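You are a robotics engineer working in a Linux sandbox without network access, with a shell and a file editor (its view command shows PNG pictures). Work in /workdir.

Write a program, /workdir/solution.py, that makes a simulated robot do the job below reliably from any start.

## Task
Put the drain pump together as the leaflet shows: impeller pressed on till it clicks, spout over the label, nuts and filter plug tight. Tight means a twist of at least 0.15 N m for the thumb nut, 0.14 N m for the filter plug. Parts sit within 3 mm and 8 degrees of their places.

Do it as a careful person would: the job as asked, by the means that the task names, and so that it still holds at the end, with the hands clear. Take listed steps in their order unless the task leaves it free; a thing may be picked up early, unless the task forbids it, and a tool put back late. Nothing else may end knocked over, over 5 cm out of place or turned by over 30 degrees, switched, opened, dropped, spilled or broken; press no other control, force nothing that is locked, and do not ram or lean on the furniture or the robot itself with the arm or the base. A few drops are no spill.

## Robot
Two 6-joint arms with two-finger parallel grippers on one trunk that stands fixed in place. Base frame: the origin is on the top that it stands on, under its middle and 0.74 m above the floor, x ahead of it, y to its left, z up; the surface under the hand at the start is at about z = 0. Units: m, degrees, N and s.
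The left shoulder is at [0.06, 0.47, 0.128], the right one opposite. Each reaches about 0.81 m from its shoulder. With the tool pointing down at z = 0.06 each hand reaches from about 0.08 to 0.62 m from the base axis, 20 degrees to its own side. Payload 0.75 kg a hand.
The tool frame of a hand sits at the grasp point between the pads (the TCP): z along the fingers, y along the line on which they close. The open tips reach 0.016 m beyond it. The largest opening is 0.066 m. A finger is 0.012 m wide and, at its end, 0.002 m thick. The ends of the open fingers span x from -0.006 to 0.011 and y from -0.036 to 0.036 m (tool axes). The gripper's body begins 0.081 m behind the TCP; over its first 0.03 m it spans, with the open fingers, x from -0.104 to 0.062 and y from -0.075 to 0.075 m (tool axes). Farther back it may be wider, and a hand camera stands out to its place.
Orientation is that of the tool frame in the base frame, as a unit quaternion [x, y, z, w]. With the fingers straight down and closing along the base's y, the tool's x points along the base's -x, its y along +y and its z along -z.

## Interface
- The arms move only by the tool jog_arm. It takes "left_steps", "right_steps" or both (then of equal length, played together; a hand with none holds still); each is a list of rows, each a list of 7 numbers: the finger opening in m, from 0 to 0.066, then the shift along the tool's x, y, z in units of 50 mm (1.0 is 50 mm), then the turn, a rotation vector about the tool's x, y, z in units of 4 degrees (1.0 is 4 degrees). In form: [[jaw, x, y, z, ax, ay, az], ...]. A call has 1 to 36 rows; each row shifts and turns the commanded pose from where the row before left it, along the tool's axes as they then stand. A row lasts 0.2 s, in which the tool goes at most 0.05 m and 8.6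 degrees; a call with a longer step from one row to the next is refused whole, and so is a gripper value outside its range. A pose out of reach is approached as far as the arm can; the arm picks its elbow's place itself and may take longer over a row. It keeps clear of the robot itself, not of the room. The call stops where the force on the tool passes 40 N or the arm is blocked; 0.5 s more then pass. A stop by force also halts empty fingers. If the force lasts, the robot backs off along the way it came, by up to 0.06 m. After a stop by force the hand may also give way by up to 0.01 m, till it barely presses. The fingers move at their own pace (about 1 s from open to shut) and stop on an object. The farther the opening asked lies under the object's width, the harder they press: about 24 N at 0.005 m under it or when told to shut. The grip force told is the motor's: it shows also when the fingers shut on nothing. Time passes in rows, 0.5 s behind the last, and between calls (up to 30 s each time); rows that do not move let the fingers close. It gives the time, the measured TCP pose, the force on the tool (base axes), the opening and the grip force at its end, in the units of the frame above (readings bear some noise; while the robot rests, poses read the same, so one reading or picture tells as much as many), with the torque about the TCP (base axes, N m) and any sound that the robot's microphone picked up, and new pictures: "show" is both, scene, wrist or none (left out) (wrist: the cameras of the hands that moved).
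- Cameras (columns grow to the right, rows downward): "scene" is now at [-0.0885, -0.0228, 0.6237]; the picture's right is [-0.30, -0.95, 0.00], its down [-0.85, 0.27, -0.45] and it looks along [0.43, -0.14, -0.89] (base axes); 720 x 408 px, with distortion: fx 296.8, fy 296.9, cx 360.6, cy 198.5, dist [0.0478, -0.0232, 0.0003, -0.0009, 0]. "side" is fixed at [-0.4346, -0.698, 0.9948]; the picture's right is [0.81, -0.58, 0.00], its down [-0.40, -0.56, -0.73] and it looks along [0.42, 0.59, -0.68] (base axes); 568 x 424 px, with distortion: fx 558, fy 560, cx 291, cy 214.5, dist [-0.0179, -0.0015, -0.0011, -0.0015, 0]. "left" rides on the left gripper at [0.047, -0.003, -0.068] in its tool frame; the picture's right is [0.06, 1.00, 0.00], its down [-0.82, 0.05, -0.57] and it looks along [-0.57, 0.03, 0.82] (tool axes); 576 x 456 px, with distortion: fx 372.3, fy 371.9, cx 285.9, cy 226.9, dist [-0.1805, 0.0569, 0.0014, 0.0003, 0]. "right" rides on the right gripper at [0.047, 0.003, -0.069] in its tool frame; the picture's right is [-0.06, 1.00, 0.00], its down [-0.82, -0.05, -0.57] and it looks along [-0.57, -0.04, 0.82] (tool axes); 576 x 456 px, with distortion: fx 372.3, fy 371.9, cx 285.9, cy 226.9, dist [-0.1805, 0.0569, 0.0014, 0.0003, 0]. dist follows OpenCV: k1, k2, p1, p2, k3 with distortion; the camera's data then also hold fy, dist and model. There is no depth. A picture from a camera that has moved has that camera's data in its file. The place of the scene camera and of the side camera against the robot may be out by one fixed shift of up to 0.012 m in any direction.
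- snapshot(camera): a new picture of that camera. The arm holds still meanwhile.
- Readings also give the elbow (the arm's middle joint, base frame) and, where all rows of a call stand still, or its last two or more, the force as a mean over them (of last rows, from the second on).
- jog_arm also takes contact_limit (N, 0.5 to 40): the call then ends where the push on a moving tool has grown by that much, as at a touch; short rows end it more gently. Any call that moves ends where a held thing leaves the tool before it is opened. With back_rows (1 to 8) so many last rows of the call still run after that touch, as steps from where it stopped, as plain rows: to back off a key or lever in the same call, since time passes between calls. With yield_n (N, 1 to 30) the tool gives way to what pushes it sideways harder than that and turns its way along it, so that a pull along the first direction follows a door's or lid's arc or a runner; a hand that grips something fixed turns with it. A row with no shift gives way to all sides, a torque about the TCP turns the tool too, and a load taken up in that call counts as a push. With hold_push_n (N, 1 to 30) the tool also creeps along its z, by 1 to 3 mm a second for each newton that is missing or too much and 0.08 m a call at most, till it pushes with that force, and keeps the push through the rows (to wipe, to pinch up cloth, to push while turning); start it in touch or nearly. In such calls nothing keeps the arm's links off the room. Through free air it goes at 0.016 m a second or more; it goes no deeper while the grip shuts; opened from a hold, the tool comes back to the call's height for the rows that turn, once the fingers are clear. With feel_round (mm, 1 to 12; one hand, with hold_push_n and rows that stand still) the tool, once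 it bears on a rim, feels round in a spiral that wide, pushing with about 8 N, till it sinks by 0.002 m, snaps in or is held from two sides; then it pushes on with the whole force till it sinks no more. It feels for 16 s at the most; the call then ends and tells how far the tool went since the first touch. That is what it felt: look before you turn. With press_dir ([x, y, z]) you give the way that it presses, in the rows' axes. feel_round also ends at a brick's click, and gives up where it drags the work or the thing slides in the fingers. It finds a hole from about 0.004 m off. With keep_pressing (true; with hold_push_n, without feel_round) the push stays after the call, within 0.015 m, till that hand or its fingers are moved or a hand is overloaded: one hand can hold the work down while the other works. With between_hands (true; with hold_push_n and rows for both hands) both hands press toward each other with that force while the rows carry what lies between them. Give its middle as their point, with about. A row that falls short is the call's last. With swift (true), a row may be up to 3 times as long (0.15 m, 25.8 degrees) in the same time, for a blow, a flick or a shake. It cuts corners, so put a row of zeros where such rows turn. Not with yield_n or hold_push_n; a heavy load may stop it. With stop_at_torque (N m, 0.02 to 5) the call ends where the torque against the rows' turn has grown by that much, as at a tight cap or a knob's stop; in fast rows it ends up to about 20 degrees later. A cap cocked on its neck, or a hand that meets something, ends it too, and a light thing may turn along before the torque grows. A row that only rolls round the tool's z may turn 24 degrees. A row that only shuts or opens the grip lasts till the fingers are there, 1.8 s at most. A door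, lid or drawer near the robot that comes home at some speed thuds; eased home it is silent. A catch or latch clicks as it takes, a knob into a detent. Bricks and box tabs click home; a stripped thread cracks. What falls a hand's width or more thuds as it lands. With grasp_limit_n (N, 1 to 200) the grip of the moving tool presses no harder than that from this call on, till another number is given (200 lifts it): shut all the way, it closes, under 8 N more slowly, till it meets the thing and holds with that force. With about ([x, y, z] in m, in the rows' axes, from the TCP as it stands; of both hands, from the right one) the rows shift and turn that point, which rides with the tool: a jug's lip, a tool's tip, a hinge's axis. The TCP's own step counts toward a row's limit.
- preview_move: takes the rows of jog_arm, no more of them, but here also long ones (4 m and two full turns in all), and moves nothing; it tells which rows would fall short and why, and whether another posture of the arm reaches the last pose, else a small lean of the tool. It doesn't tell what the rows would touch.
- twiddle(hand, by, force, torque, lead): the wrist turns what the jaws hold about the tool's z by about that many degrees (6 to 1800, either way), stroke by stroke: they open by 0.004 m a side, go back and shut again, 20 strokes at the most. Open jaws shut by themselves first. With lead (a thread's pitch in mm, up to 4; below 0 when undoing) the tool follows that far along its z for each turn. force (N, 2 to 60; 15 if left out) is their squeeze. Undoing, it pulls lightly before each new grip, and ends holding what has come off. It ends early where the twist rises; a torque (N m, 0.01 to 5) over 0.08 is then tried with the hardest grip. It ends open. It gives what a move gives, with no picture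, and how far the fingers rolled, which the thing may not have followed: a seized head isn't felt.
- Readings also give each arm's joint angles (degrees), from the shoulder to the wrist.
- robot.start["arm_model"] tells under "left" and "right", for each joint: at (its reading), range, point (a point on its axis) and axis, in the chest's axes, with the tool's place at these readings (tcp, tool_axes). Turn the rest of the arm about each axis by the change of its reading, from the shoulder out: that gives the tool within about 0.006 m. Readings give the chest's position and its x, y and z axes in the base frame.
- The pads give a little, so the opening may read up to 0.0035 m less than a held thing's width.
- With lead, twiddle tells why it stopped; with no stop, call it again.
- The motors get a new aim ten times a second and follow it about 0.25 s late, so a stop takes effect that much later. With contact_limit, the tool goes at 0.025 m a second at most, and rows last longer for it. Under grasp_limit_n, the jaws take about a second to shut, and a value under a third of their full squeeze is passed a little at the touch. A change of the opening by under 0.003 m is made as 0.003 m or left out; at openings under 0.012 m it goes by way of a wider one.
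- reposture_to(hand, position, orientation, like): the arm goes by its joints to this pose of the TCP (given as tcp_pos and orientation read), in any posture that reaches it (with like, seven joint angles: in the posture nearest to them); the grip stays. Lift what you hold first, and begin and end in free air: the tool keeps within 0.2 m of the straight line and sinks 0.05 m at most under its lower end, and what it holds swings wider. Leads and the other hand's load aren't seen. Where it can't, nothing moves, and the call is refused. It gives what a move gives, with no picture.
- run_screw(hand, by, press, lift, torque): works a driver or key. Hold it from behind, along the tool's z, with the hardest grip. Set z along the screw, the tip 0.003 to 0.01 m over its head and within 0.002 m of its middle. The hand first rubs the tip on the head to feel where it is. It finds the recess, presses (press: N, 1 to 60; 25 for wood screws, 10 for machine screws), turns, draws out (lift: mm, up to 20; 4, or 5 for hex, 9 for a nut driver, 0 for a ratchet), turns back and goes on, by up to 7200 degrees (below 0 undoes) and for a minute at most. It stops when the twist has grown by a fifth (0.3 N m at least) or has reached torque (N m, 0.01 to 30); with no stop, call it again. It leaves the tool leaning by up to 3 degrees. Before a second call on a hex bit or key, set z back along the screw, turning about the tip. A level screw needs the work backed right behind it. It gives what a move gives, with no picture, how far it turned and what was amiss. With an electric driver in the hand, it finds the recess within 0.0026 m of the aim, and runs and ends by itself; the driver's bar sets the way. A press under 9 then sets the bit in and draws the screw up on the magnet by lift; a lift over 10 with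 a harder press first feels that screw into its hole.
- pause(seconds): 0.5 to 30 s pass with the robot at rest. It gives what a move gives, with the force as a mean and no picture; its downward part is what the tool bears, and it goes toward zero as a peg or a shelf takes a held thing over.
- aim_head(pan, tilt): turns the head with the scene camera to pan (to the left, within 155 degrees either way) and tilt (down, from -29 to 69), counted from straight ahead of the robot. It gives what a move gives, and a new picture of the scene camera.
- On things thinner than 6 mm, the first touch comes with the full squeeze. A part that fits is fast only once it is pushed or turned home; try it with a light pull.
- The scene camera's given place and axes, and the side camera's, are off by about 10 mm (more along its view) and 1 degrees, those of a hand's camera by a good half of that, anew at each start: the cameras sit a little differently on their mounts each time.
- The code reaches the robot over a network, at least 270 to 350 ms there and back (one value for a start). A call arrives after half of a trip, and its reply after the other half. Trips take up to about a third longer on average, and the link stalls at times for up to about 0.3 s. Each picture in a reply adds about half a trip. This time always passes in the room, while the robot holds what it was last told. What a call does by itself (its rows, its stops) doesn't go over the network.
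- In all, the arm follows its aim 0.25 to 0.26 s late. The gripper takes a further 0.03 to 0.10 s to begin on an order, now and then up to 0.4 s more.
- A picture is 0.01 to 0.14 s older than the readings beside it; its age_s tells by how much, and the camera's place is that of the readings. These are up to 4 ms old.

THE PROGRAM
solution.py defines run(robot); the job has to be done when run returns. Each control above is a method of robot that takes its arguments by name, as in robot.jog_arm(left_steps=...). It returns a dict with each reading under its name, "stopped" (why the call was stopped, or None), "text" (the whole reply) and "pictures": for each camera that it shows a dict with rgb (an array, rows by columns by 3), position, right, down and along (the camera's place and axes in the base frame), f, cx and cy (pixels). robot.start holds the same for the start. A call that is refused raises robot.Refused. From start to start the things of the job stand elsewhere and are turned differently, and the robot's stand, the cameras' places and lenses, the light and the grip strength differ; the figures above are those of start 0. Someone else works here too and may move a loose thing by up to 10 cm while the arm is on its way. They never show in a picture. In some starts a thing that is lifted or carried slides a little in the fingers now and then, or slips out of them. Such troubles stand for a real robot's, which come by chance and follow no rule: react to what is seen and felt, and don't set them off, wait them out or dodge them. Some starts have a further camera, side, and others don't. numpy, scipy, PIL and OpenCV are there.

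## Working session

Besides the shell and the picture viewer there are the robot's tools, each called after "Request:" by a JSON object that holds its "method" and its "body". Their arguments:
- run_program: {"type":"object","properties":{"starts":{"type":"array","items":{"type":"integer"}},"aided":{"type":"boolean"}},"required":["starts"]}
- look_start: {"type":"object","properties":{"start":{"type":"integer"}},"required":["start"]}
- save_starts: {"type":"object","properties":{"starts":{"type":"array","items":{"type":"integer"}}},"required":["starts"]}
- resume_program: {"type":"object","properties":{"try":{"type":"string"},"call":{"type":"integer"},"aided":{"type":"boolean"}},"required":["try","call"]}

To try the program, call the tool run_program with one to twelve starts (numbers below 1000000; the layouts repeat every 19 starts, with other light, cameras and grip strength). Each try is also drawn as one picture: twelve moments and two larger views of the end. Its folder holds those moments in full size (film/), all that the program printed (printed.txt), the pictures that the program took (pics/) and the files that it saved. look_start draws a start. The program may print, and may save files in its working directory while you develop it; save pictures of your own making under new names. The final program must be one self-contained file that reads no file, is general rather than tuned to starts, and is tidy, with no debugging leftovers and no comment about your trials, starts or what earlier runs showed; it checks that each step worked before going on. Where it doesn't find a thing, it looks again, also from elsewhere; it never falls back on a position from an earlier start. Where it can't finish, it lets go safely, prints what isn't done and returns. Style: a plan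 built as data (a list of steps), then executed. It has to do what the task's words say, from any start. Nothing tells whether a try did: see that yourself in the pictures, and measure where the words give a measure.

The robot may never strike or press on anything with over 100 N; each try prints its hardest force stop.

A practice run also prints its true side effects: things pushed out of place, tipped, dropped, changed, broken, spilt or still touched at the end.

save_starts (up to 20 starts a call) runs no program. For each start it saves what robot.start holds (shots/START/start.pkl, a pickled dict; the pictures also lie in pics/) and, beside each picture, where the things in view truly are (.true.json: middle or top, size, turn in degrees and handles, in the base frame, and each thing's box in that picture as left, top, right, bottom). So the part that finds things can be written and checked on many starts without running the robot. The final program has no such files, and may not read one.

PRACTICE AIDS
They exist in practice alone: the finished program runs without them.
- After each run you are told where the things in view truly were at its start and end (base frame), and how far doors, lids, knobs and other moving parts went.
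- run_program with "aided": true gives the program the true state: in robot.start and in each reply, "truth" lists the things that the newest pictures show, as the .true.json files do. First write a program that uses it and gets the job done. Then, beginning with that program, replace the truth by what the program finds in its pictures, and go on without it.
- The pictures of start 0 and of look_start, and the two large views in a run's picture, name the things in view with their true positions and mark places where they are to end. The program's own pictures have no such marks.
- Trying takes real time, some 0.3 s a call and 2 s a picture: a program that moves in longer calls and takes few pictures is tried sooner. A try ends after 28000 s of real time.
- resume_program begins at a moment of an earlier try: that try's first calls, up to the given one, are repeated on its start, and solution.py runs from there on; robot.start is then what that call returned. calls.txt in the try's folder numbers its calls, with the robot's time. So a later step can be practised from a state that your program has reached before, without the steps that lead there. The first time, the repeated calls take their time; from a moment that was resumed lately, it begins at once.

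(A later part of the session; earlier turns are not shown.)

View /workdir/pics/m.png

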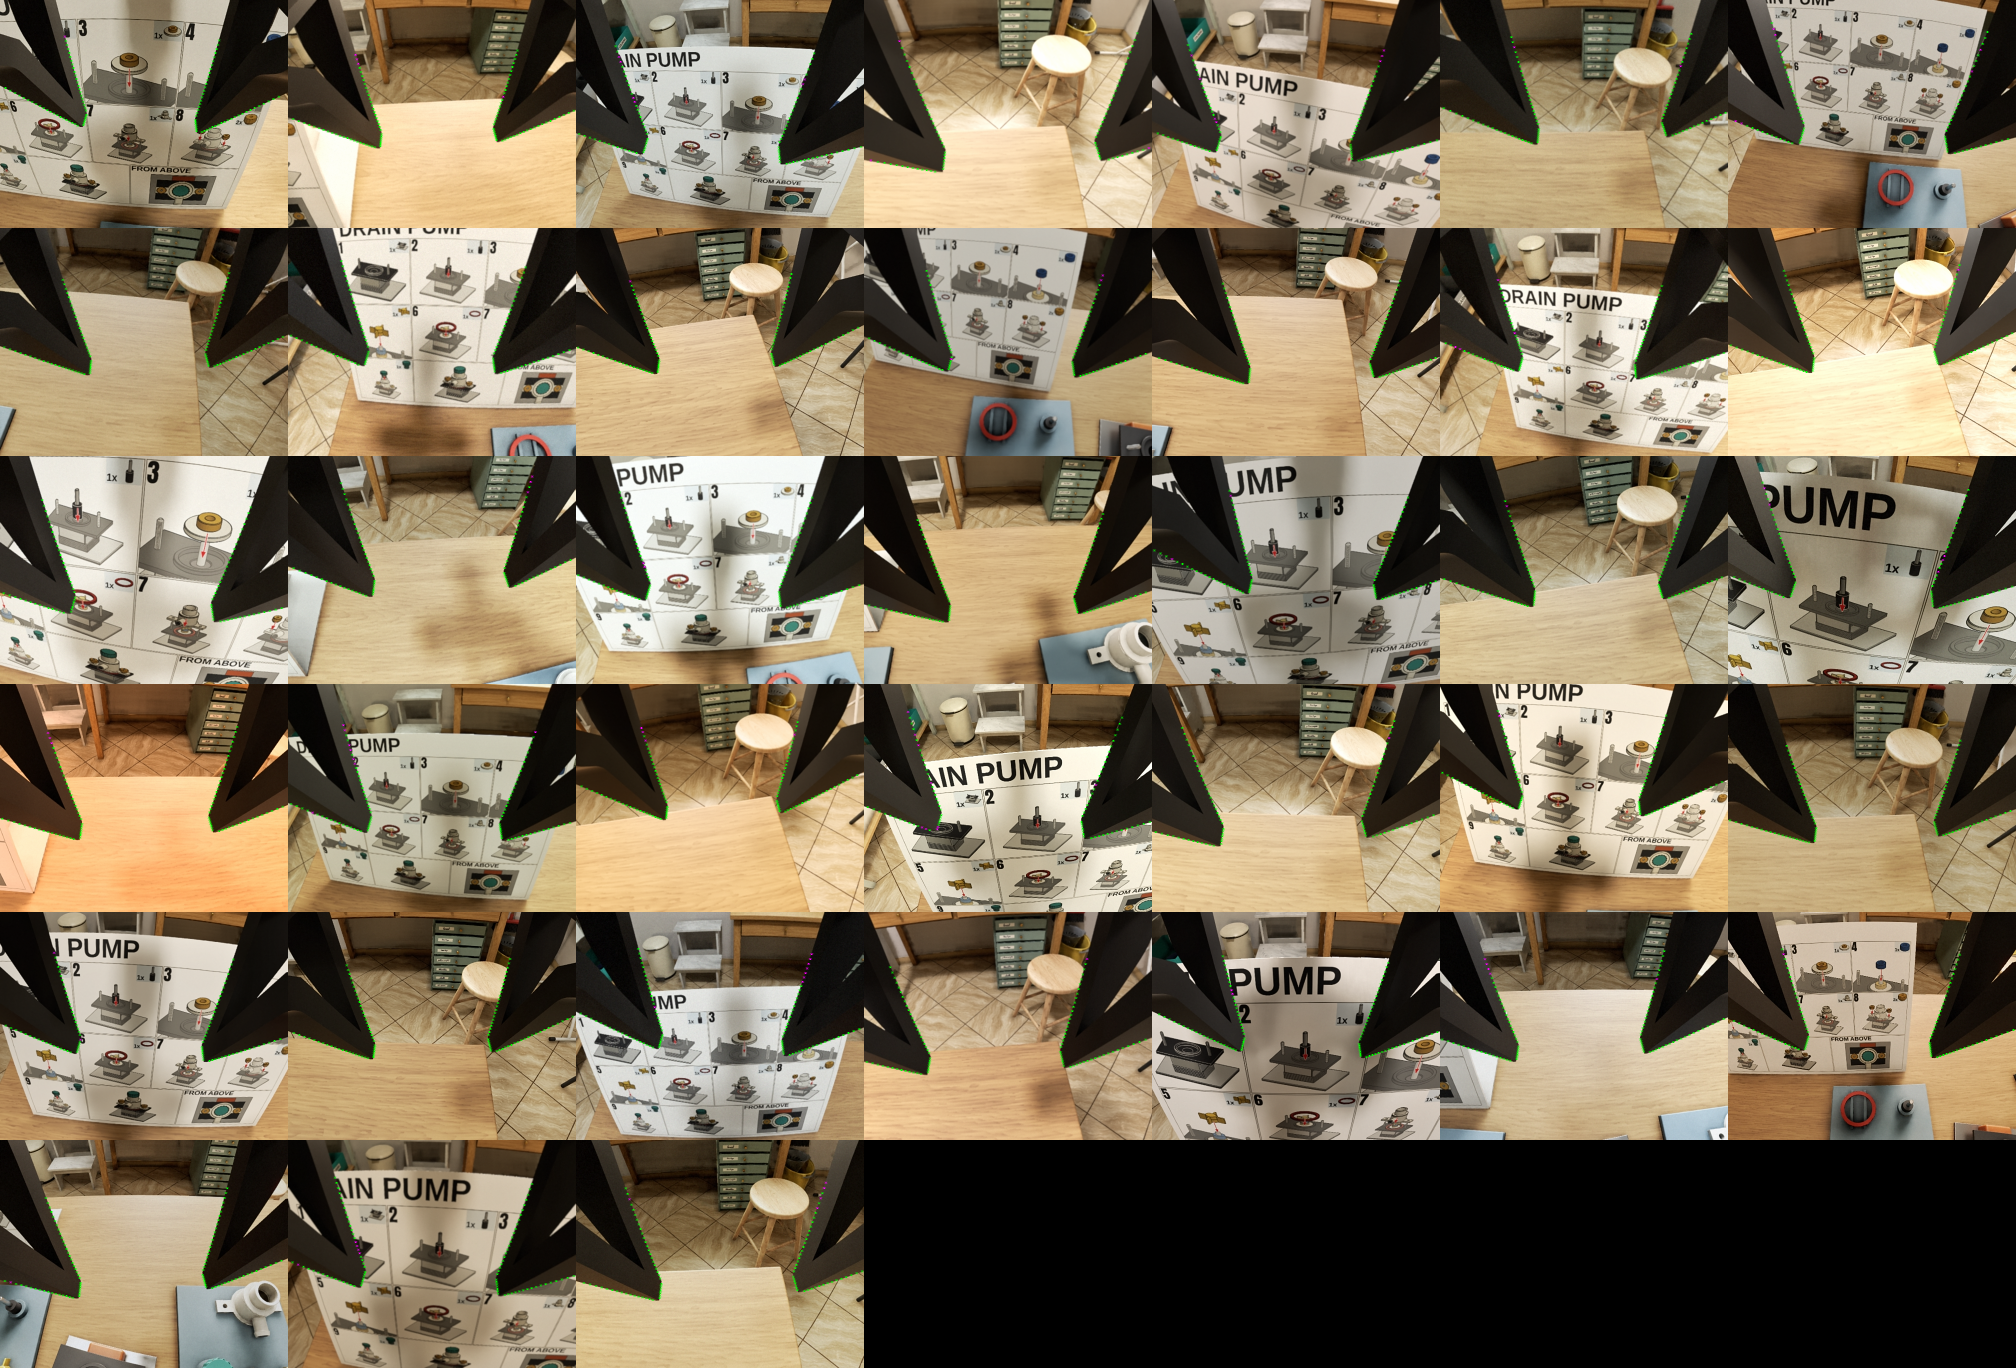

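```bash
cd /workdir && ls -la . src dev runs
```

```text
.:
total 92
drwxr-xr-x  8 agent agent  4096 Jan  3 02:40 .
drwxr-xr-x 22 root  root   4096 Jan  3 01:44 ..
-rw-r--r--  1 agent agent  1230 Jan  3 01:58 an1.py
drwxr-xr-x  2 agent agent  4096 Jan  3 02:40 dev
-rw-r--r--  1 agent agent  1394 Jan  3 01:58 kin.py
-rw-r--r--  1 agent agent   998 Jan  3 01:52 mont.py
drwxr-xr-x  2 agent agent  4096 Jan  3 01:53 pics
-rw-r--r--  1 agent agent 33392 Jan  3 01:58 rows.npy
drwxr-xr-x  5 agent agent  4096 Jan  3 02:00 runs
drwxr-xr-x 21 agent agent  4096 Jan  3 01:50 shots
-rw-r--r--  1 agent agent  6093 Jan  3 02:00 solution.py
drwxr-xr-x  2 agent agent  4096 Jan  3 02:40 src
drwxr-xr-x  3 agent agent  4096 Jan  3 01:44 start0

dev:
total 64
drwxr-xr-x 2 agent agent 4096 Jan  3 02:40 .
drwxr-xr-x 8 agent agent 4096 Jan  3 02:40 ..
-rw-r--r-- 1 agent agent 4517 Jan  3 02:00 arm0.py
-rw-r--r-- 1 agent agent 2671 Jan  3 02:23 b_finger.py
-rw-r--r-- 1 agent agent 3428 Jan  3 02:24 b_left.py
-rw-r--r-- 1 agent agent 4048 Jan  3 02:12 b_motor.py
-rw-r--r-- 1 agent agent 1122 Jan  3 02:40 common.py
-rw-r--r-- 1 agent agent 6755 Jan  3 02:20 kdata.pkl
-rw-r--r-- 1 agent agent 2238 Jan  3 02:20 kfit.py
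-rw-r--r-- 1 agent agent 4011 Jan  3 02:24 left_fit.pkl
-rw-r--r-- 1 agent agent 2173 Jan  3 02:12 motor_fit.pkl
-rw-r--r-- 1 agent agent  718 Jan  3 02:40 t_finger.py
-rw-r--r-- 1 agent agent 5644 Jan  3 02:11 vis0.py

runs:
total 20
drwxr-xr-x 5 agent agent 4096 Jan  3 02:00 .
drwxr-xr-x 8 agent agent 4096 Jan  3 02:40 ..
drwxr-xr-x 4 agent agent 4096 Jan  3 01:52 002_start0
drwxr-xr-x 4 agent agent 4096 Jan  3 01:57 003_start0
drwxr-xr-x 4 agent agent 4096 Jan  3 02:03 004_start0

src:
total 32
drwxr-xr-x 2 agent agent  4096 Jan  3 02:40 .
drwxr-xr-x 8 agent agent  4096 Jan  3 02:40 ..
-rw-r--r-- 1 agent agent  1878 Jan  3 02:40 10_geometry.py
-rw-r--r-- 1 agent agent 14375 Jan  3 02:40 20_vision.py
-rw-r--r-- 1 agent agent  2011 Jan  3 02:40 30_things.py
```

```bash
cd /workdir && cat src/10_geometry.py src/20_vision.py src/30_things.py
```

```text
import cv2
import numpy as np
from scipy.spatial.transform import Rotation

DEG = np.pi / 180
UP = np.array([0.0, 0.0, 1.0])


# ---------------------------------------------------------------- poses

def rotation(vector):
    x, y, z = vector
    angle = np.sqrt(x * x + y * y + z * z)
    k = np.array([[0, -z, y], [z, 0, -x], [-y, x, 0]])
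    if angle < 1e-9:
        return np.eye(3) + k
    return np.eye(3) + np.sin(angle) / angle * k + (1 - np.cos(angle)) / angle ** 2 * k @ k


def rotvec(matrix):
    return Rotation.from_matrix(matrix).as_rotvec()


def frame(position=(0, 0, 0), axes=None):
    pose = np.eye(4)
    pose[:3, 3] = position
    if axes is not None:
        pose[:3, :3] = axes
    return pose


def upright(position, yaw=0.0):
    return frame(position, rotation(UP * yaw))


def step(six):
    """The pose of a shift (first three numbers) and a rotation vector (last three)."""
    return frame(six[:3], rotation(six[3:]))


def unstep(pose):
    return np.r_[pose[:3, 3], rotvec(pose[:3, :3])]


def inverse(pose):
    return frame(-pose[:3, :3].T @ pose[:3, 3], pose[:3, :3].T)


def carry(pose, points):
    return np.asarray(points, float) @ pose[:3, :3].T + pose[:3, 3]


def shifted(pose, by):
    return frame(pose[:3, 3] + by, pose[:3, :3])


def yaw_of(pose):
    return np.arctan2(pose[1, 0], pose[0, 0])


def wrap(angle, period=2 * np.pi):
    return (angle + period / 2) % period - period / 2


def unit(vectors):
    return vectors / (np.linalg.norm(vectors, axis=-1, keepdims=True) + 1e-12)


def spread(x, y, z, tilt, yaw):
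    """The covariance of a pose from standard deviations in mm and degrees."""
    return np.diag(np.square([x, y, z, tilt * DEG, tilt * DEG, yaw * DEG]))


def jacobian(function, x, delta):
    base = function(x)
    return base, np.stack([(function(x + d) - base) / d.sum() for d in np.diag(delta)], axis=1)


# ---------------------------------------------------------------- shapes

# A cue tells how a surface differs from what lies beside it, as weights on log(red, green, blue).
CUES = {
    "any": (0, 0, 0),
    "dark": (-0.33, -0.33, -0.33),
    "light": (0.33, 0.33, 0.33),
    "red": (0.7, -0.7, 0),
    "blue": (-0.6, 0, 0.6),
    "pale blue": (-1.2, 0, 1.2),
    "yellow": (0.3, 0.5, -0.8),
    "teal": (-1.0, 1.0, 0),
}


class Tube:
    """An upright cylinder, with a bore if `bore` is given."""

    def __init__(self, radius, low, high, cue, at=(0, 0), bore=0.0, weight=1.0):
        self.radius, self.low, self.high, self.bore = radius, low, high, bore
        self.cue, self.at, self.weight = cue, np.array([*at, 0.0]), weight

    def holds(self, points, margin):
        r = np.hypot(points[..., 0] - self.at[0], points[..., 1] - self.at[1])
        z = points[..., 2]
        inside = (r < self.radius + margin) & (z > self.low - margin) & (z < self.high + margin)
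        return inside & (r > self.bore - margin) if self.bore else inside

    def edges(self, eye):
        """Yields points, tangents, outward directions and the cue of each visible run of edge."""
        for radius, outward in ((self.radius, 1), (self.bore, -1))[:2 if self.bore else 1]:
            angles = np.linspace(0, 2 * np.pi, int(16 + 1.6 * radius), endpoint=False)
            radial = np.c_[np.cos(angles), np.sin(angles), 0 * angles]
            for z, cap in ((self.high, 1), (self.low, -1)):
                points = self.at + radius * radial + z * UP
                wall_seen = outward * ((eye - points) * radial).sum(1) > 0
                cap_seen = cap * (eye[2] - z) > 0
                tangents = np.cross(UP, radial)
                normals = outward * radial + cap * UP
                if outward < 0 and radius < 15 and cap_seen:
                    yield points, tangents, radial, "dark"
                    continue
                outline = wall_seen != cap_seen
                yield points[outline], tangents[outline], normals[outline], self.cue
                crease = wall_seen & cap_seen
                yield points[crease], tangents[crease], normals[crease], "any"
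        toward = (eye - self.at) * (1, 1, 0)
        cos = self.radius / max(np.linalg.norm(toward), 1e-6)
        count = int((self.high - self.low) / 3)
        if cos < 1 and count > 1:
            heights = np.linspace(self.low, self.high, count + 2)[1:-1, None] * UP
            for side in (1, -1):
                normal = rotation(UP * side * np.arccos(cos)) @ unit(toward)
                yield (self.at + self.radius * normal + heights, np.tile(UP, (count, 1)),
                       np.tile(normal, (count, 1)), self.cue)


class Block:
    """A box between two corners."""

    def __init__(self, low, high, cue, pitch=4.0, weight=1.0):
        self.low, self.high = np.array(low, float), np.array(high, float)
        self.cue, self.pitch, self.weight = cue, pitch, weight

    def holds(self, points, margin):
        return ((points > self.low - margin) & (points < self.high + margin)).all(-1)

    def edges(self, eye):
        axes, ends = np.eye(3), {-1: self.low, 1: self.high}
        for along, a, b in ((0, 1, 2), (1, 2, 0), (2, 0, 1)):
            count = int((self.high[along] - self.low[along]) / self.pitch)
            for side_a, side_b in ((1, 1), (1, -1), (-1, 1), (-1, -1)):
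                seen = (int(side_a * (eye[a] - ends[side_a][a]) > 0)
                        + int(side_b * (eye[b] - ends[side_b][b]) > 0))
                if not seen or count < 2:
                    continue
                points = np.empty((count, 3))
                points[:, along] = np.linspace(self.low[along], self.high[along], count + 2)[1:-1]
                points[:, a], points[:, b] = ends[side_a][a], ends[side_b][b]
                yield (points, np.tile(axes[along], (count, 1)),
                       np.tile(side_a * axes[a] + side_b * axes[b], (count, 1)),
                       self.cue if seen == 1 else "any")


class Outline:
    """Edge samples of a thing, in its own frame."""

    def __init__(self, points, tangents, normals, cues, weights):
        self.points, self.tangents, self.normals = points, tangents, normals
        self.cues, self.weights = cues, weights

    def part(self, keep):
        return Outline(self.points[keep], self.tangents[keep], self.normals[keep],
                       self.cues[keep], self.weights[keep])


RAY_STEPS = np.r_[np.arange(0.8, 12, 1.0), np.arange(12, 110, 2.5)]


def crosses(solids, starts, directions, margin):
    points = starts[:, None] + RAY_STEPS[None, :, None] * directions[:, None]
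    hit = np.zeros(len(starts), bool)
    for solid in solids:
        hit |= solid.holds(points, margin).any(1)
    return hit


def outline_of(solids, eye, screens=()):
    """The edges that `eye` sees; `screens` are other things, as (solids, pose in this frame)."""
    runs = []
    for solid in solids:
        alike = [other for other in solids if other.cue == solid.cue and other is not solid]
        for points, tangents, normals, cue in solid.edges(eye) if solid.weight else ():
            cues = np.tile(np.array(CUES[cue], float), (len(points), 1))
            if cue == solid.cue and alike:
                beside = points + 0.7 * normals
                cues[crosses(alike, beside, unit(beside - eye), 0.3)] = 0
            runs.append((points, tangents, normals, cues, np.full(len(points), solid.weight)))
    edges = Outline(*(np.concatenate(column) for column in zip(*runs)))
    toward = unit(eye - edges.points)
    hidden = crosses(solids, edges.points, toward, -0.25)
    for others, pose in screens:
        back = inverse(pose)
        hidden |= crosses(others, carry(back, edges.points), toward @ back[:3, :3].T, 0.8)
    return edges.part(~hidden)


# ---------------------------------------------------------------- pictures

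class Picture:
    def __init__(self, data):
        rgb = data["rgb"].astype(np.float32)
        self.height, self.width = rgb.shape[:2]
        self.root = cv2.GaussianBlur(16 * np.sqrt(rgb + 4), (0, 0), 0.6)
        self.log = cv2.GaussianBlur(np.log(rgb + 12), (0, 0), 0.8)
        self.hidden = np.zeros((self.height, self.width), np.float32)
        self.focal = np.array([data["f"], data.get("fy", data["f"])])
        self.centre = np.array([data["cx"], data["cy"]])
        self.distortion = np.array(data.get("dist", np.zeros(5)), float)
        axes = np.array([data["right"], data["down"], data["along"]]).T
        self.camera = frame(1000 * np.array(data["position"]), Rotation.from_matrix(axes).as_matrix())

    def pixels(self, points):
        """Where points of the camera's frame show."""
        depth = np.maximum(points[..., 2], 1.0)
        x, y = points[..., 0] / depth, points[..., 1] / depth
        r2 = np.minimum(x * x + y * y, 2.0)
        k1, k2, p1, p2, k3 = self.distortion
        gain = 1 + r2 * (k1 + r2 * (k2 + r2 * k3))
        return np.stack([x * gain + 2 * p1 * x * y + p2 * (r2 + 2 * x * x),
                         y * gain + p1 * (r2 + 2 * y * y) + 2 * p2 * x * y], -1) * self.focal + self.centre

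    @staticmethod
    def sample(image, pixels):
        pixels = np.clip(pixels, -9, 9999).astype(np.float32)
        return cv2.remap(image, pixels[..., 0], pixels[..., 1], cv2.INTER_LINEAR,
                         borderMode=cv2.BORDER_REPLICATE)

    def shows(self, pixels):
        inside = ((pixels > 3) & (pixels < (self.width - 4, self.height - 4))).all(-1)
        return inside & (self.sample(self.hidden, pixels.reshape(-1, *pixels.shape[-2:])) < 0.5).reshape(inside.shape)

    def place(self, edges, poses):
        """Pixels and outward pixel normals of the edges, for a stack of poses in the camera's frame."""
        turn = poses[:, :3, :3].transpose(0, 2, 1)
        points = edges.points @ turn + poses[:, None, :3, 3]
        tangents, normals = edges.tangents @ turn, edges.normals @ turn
        plane = np.cross(points, tangents)
        outward = np.sign((plane * normals).sum(-1, keepdims=True))
        return self.pixels(points), unit(plane[..., :2]) * outward

    @staticmethod
    def contrast(drop, cues):
        """How well a drop in log colour across an edge suits its cue, from -0.5 to 1."""
        signed = np.clip((drop * cues).sum(-1) / 0.3, -0.5, 1)
        plain = np.minimum(np.abs(drop).max(-1) / 0.3, 1) * 0.7
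        return np.where(cues.any(-1), signed, plain)

    def scores(self, edges, poses, gap):
        pixels, normals = self.place(edges, poses)
        drop = self.sample(self.log, pixels - gap * normals) - self.sample(self.log, pixels + gap * normals)
        value = np.where(self.shows(pixels), self.contrast(drop, edges.cues), 0.15)
        return value @ edges.weights / edges.weights.sum()

    def nearest_edges(self, edges, pose, reach):
        """For each sample the best edge across it: pixels, normals, offsets, strengths and what shows."""
        pixels, normals = (a[0] for a in self.place(edges, pose[None]))
        offsets = np.arange(-reach - 2, reach + 2.1, 0.5)
        line = pixels[:, None] + offsets[None, :, None] * normals[:, None]
        aside = (normals[:, ::-1] * (1.2, -1.2))[:, None]
        root, log = (sum(self.sample(image, line + k * aside) for k in (-1, 0, 1)) / 3
                     for image in (self.root, self.log))
        slope = np.linalg.norm(root[:, 2:] - root[:, :-2], axis=2)
        before, here, after = slope[:, 1:-3], slope[:, 2:-2], slope[:, 3:-1]
        offsets = offsets[3:-3]
        strength = self.contrast(log[:, :-6] - log[:, 6:], edges.cues[:, None])
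        strength = np.where((here >= after) & (here > before) & (here > 3), strength, 0)
        merit = strength * np.minimum(here, 40) ** 0.4 * np.exp(-(offsets / reach) ** 2)
        best = np.arange(len(pixels)), merit.argmax(1)
        a, b, c = before[best], here[best], after[best]
        fine = 0.25 * np.clip((a - c) / np.minimum(a - 2 * b + c, -1e-6), -1, 1)
        shows = self.shows(pixels)
        return pixels, normals, offsets[best[1]] + fine, np.maximum(strength[best], 0) * shows, shows


class Match:
    """A thing's pose in the camera's frame, what the edges tell of it, and how well they fit."""

    def __init__(self, pose, information, quality, seen, score):
        self.pose, self.information = pose, information
        self.quality, self.seen, self.score = quality, seen, score


def refine(picture, edges, pose, prior, covariance, reaches=(5, 3, 2, 2)):
    """Pulls a pose onto the picture's edges."""
    stiffness = np.linalg.inv(covariance)
    for reach in reaches:
        pixels, normals, offsets, strength, shows = picture.nearest_edges(edges, pose, reach)
        goals = pixels + offsets[:, None] * normals

        def misfit(six):
            return ((picture.pixels(carry(pose @ step(six), edges.points)) - goals) * normals).sum(1)

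        errors, slopes = jacobian(misfit, np.zeros(6), np.array([0.01] * 3 + [1e-4] * 3))
        away, six = unstep(inverse(prior) @ pose), np.zeros(6)
        for _ in range(4):
            left = errors + slopes @ six
            weights = edges.weights * np.minimum(2 * strength, 1) / (1 + (left / (0.3 * reach)) ** 2)
            information = slopes.T @ (slopes * weights[:, None])
            six = -np.linalg.solve(information + stiffness, slopes.T @ (weights * errors) + stiffness @ away)
        pose = pose @ step(six)
    met = edges.weights * np.minimum(2 * strength, 1) * np.exp(-(errors + slopes @ six) ** 2)
    importance = np.where(edges.cues.any(1), 1.0, 0.5)
    visible, whole = (edges.weights * importance) @ shows, edges.weights @ importance
    quality = met @ importance / max(visible, 1e-6)
    away = unstep(inverse(prior) @ pose)
    score = (met @ importance + 0.2 * (whole - visible)) / whole - 0.002 * away @ stiffness @ away
    return Match(pose, information, quality, visible / whole, score)


def varied(pose, sixes):
    steps = np.tile(np.eye(4), (len(sixes), 1, 1))
    steps[:, :3, :3] = Rotation.from_rotvec(sixes[:, 3:]).as_matrix()
    steps[:, :3, 3] = sixes[:, :3]
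    return pose @ steps


def locate(picture, outline, prior, covariance, gap=4.0):
    """Finds a thing near its prior pose; `outline` gives its edges for a pose in the camera's frame."""
    random = np.random.default_rng(1)
    edges = outline(prior)
    if len(edges.points) < 12:
        return Match(prior, np.zeros((6, 6)), 0.0, 0.0, 0.0)
    few = edges.part(random.permutation(len(edges.points))[:110])
    root = np.linalg.cholesky(covariance)
    trial = picture.place(few, varied(prior, np.r_[np.zeros((1, 6)), root.T]))[0]
    sway = np.sqrt(np.minimum(np.square(trial[1:] - trial[0]).sum(-1), 1e5).mean(1))
    starts = [prior]
    if sway.max() > 1.0:
        count = int(np.clip(25 * np.square(sway).sum() / gap ** 2, 300, 9000))
        draws = random.normal(size=(count, 6)) * 1.2
        merits = picture.scores(few, varied(prior, draws @ root.T), gap) - 0.002 * np.square(draws).sum(1)
        draws = draws[np.argsort(-merits)[:24]]
        for width in (gap, 0.7 * gap, 0.5 * gap):
            stride = np.minimum(0.7, 0.7 * width / (sway + 1e-6))
            brood = draws[:, None] + random.normal(size=(len(draws), 50, 6)) * stride
            brood[:, 0] = draws
            merits = picture.scores(few, varied(prior, brood.reshape(-1, 6) @ root.T), max(width, 1.5))
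            merits = merits.reshape(len(draws), -1) - 0.002 * np.square(brood).sum(2)
            draws = brood[np.arange(len(draws)), merits.argmax(1)]
            draws = draws[np.argsort(-merits.max(1))[:len(draws) * 3 // 5]]
        starts = varied(prior, draws @ root.T)
    reaches = (gap + 1, max(0.75 * gap, 2), 2)
    best = max((refine(picture, edges, start, prior, covariance, reaches) for start in starts),
               key=lambda match: match.score)
    edges = outline(best.pose)
    if len(edges.points) < 12:
        return Match(prior, np.zeros((6, 6)), 0.0, 0.0, 0.0)
    return refine(picture, edges, best.pose, prior, covariance, (3, 2, 2))


def seen_as(solids, screens=()):
    """The outline function of a thing; `screens` are (solids, pose in the camera's frame)."""
    def outline(pose):
        back = inverse(pose)
        return outline_of(solids, back[:3, 3], [(others, back @ place) for others, place in screens])
    return outline


# ---------------------------------------------------------------- the things, in mm

# The motor's frame: x from the label to the coil, y along the studs, z up from the table.
FLANGE = 55.3
STUD_SPAN = 47.1
STUD_TOP = 87.0
MOTOR = [
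    Block((-37, -60.1, 49.6), (37, 60.1, FLANGE), "dark"),
    Tube(26.0, FLANGE, 60.0, "any", bore=22.2),
    Tube(3.0, FLANGE, STUD_TOP - 1, "light", at=(0, STUD_SPAN)),
    Tube(3.0, FLANGE, STUD_TOP - 1, "light", at=(0, -STUD_SPAN)),
    Block((-55, -75, 0), (55, 75, 4), "any", pitch=7, weight=0.4),
    Block((-36, -33, 4), (46, 33, 49.6), "any", weight=0),
]
BOARD_TOP = 11.0
BOARD = [Block((-98.9, -98.9, 3), (98.9, 98.9, BOARD_TOP), "pale blue", pitch=5)]


def finger_outline(opening):
    """The edges of both fingers in the tool's frame."""
    runs = []
    for side in (1, -1):
        for start, end, outward, count in (
                ((-1.15, 0, 15.7), (-16.85, 4.4, -30), (-1, -1, 0), 22),
                ((-1.15, 0, 15.7), (8.8, 0, 15.7), (0, -1, 0.3), 7),
                ((8.8, 1.6, 15.7), (17.86, 21.9, -30), (1, 0.3, 0), 22)):
            points = (np.linspace(start, end, count + 2)[1:-1] + (0, opening / 2, 0)) * (1, side, 1)
            runs.append((points, np.tile(unit(points[-1] - points[0]), (count, 1)),
                         np.tile(np.multiply(outward, (1, side, 1)), (count, 1)),
                         np.tile(CUES["dark"], (count, 1)), np.ones(count)))
    return Outline(*(np.concatenate(column) for column in zip(*runs)))


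def finger_shadows(opening):
    """Each finger's silhouette from the hand's camera, as a polygon in the tool's frame."""
    corners = np.array([(-30, 8, -66), (-16.85, 4.4, -30), (-1.15, 0, 15.7), (8.8, 0, 15.7), (8.8, 1.6, 15.7),
                        (13.3, 11.8, -7), (17.9, 21.9, -30), (27, 28, -38), (24, 45, -45), (0, 70, -60)])
    dense = np.concatenate([np.linspace(a, b, 5) for a, b in zip(corners, corners[1:])])
    return [(dense + (0, opening / 2, 0)) * (1, side, 1) for side in (1, -1)]
```

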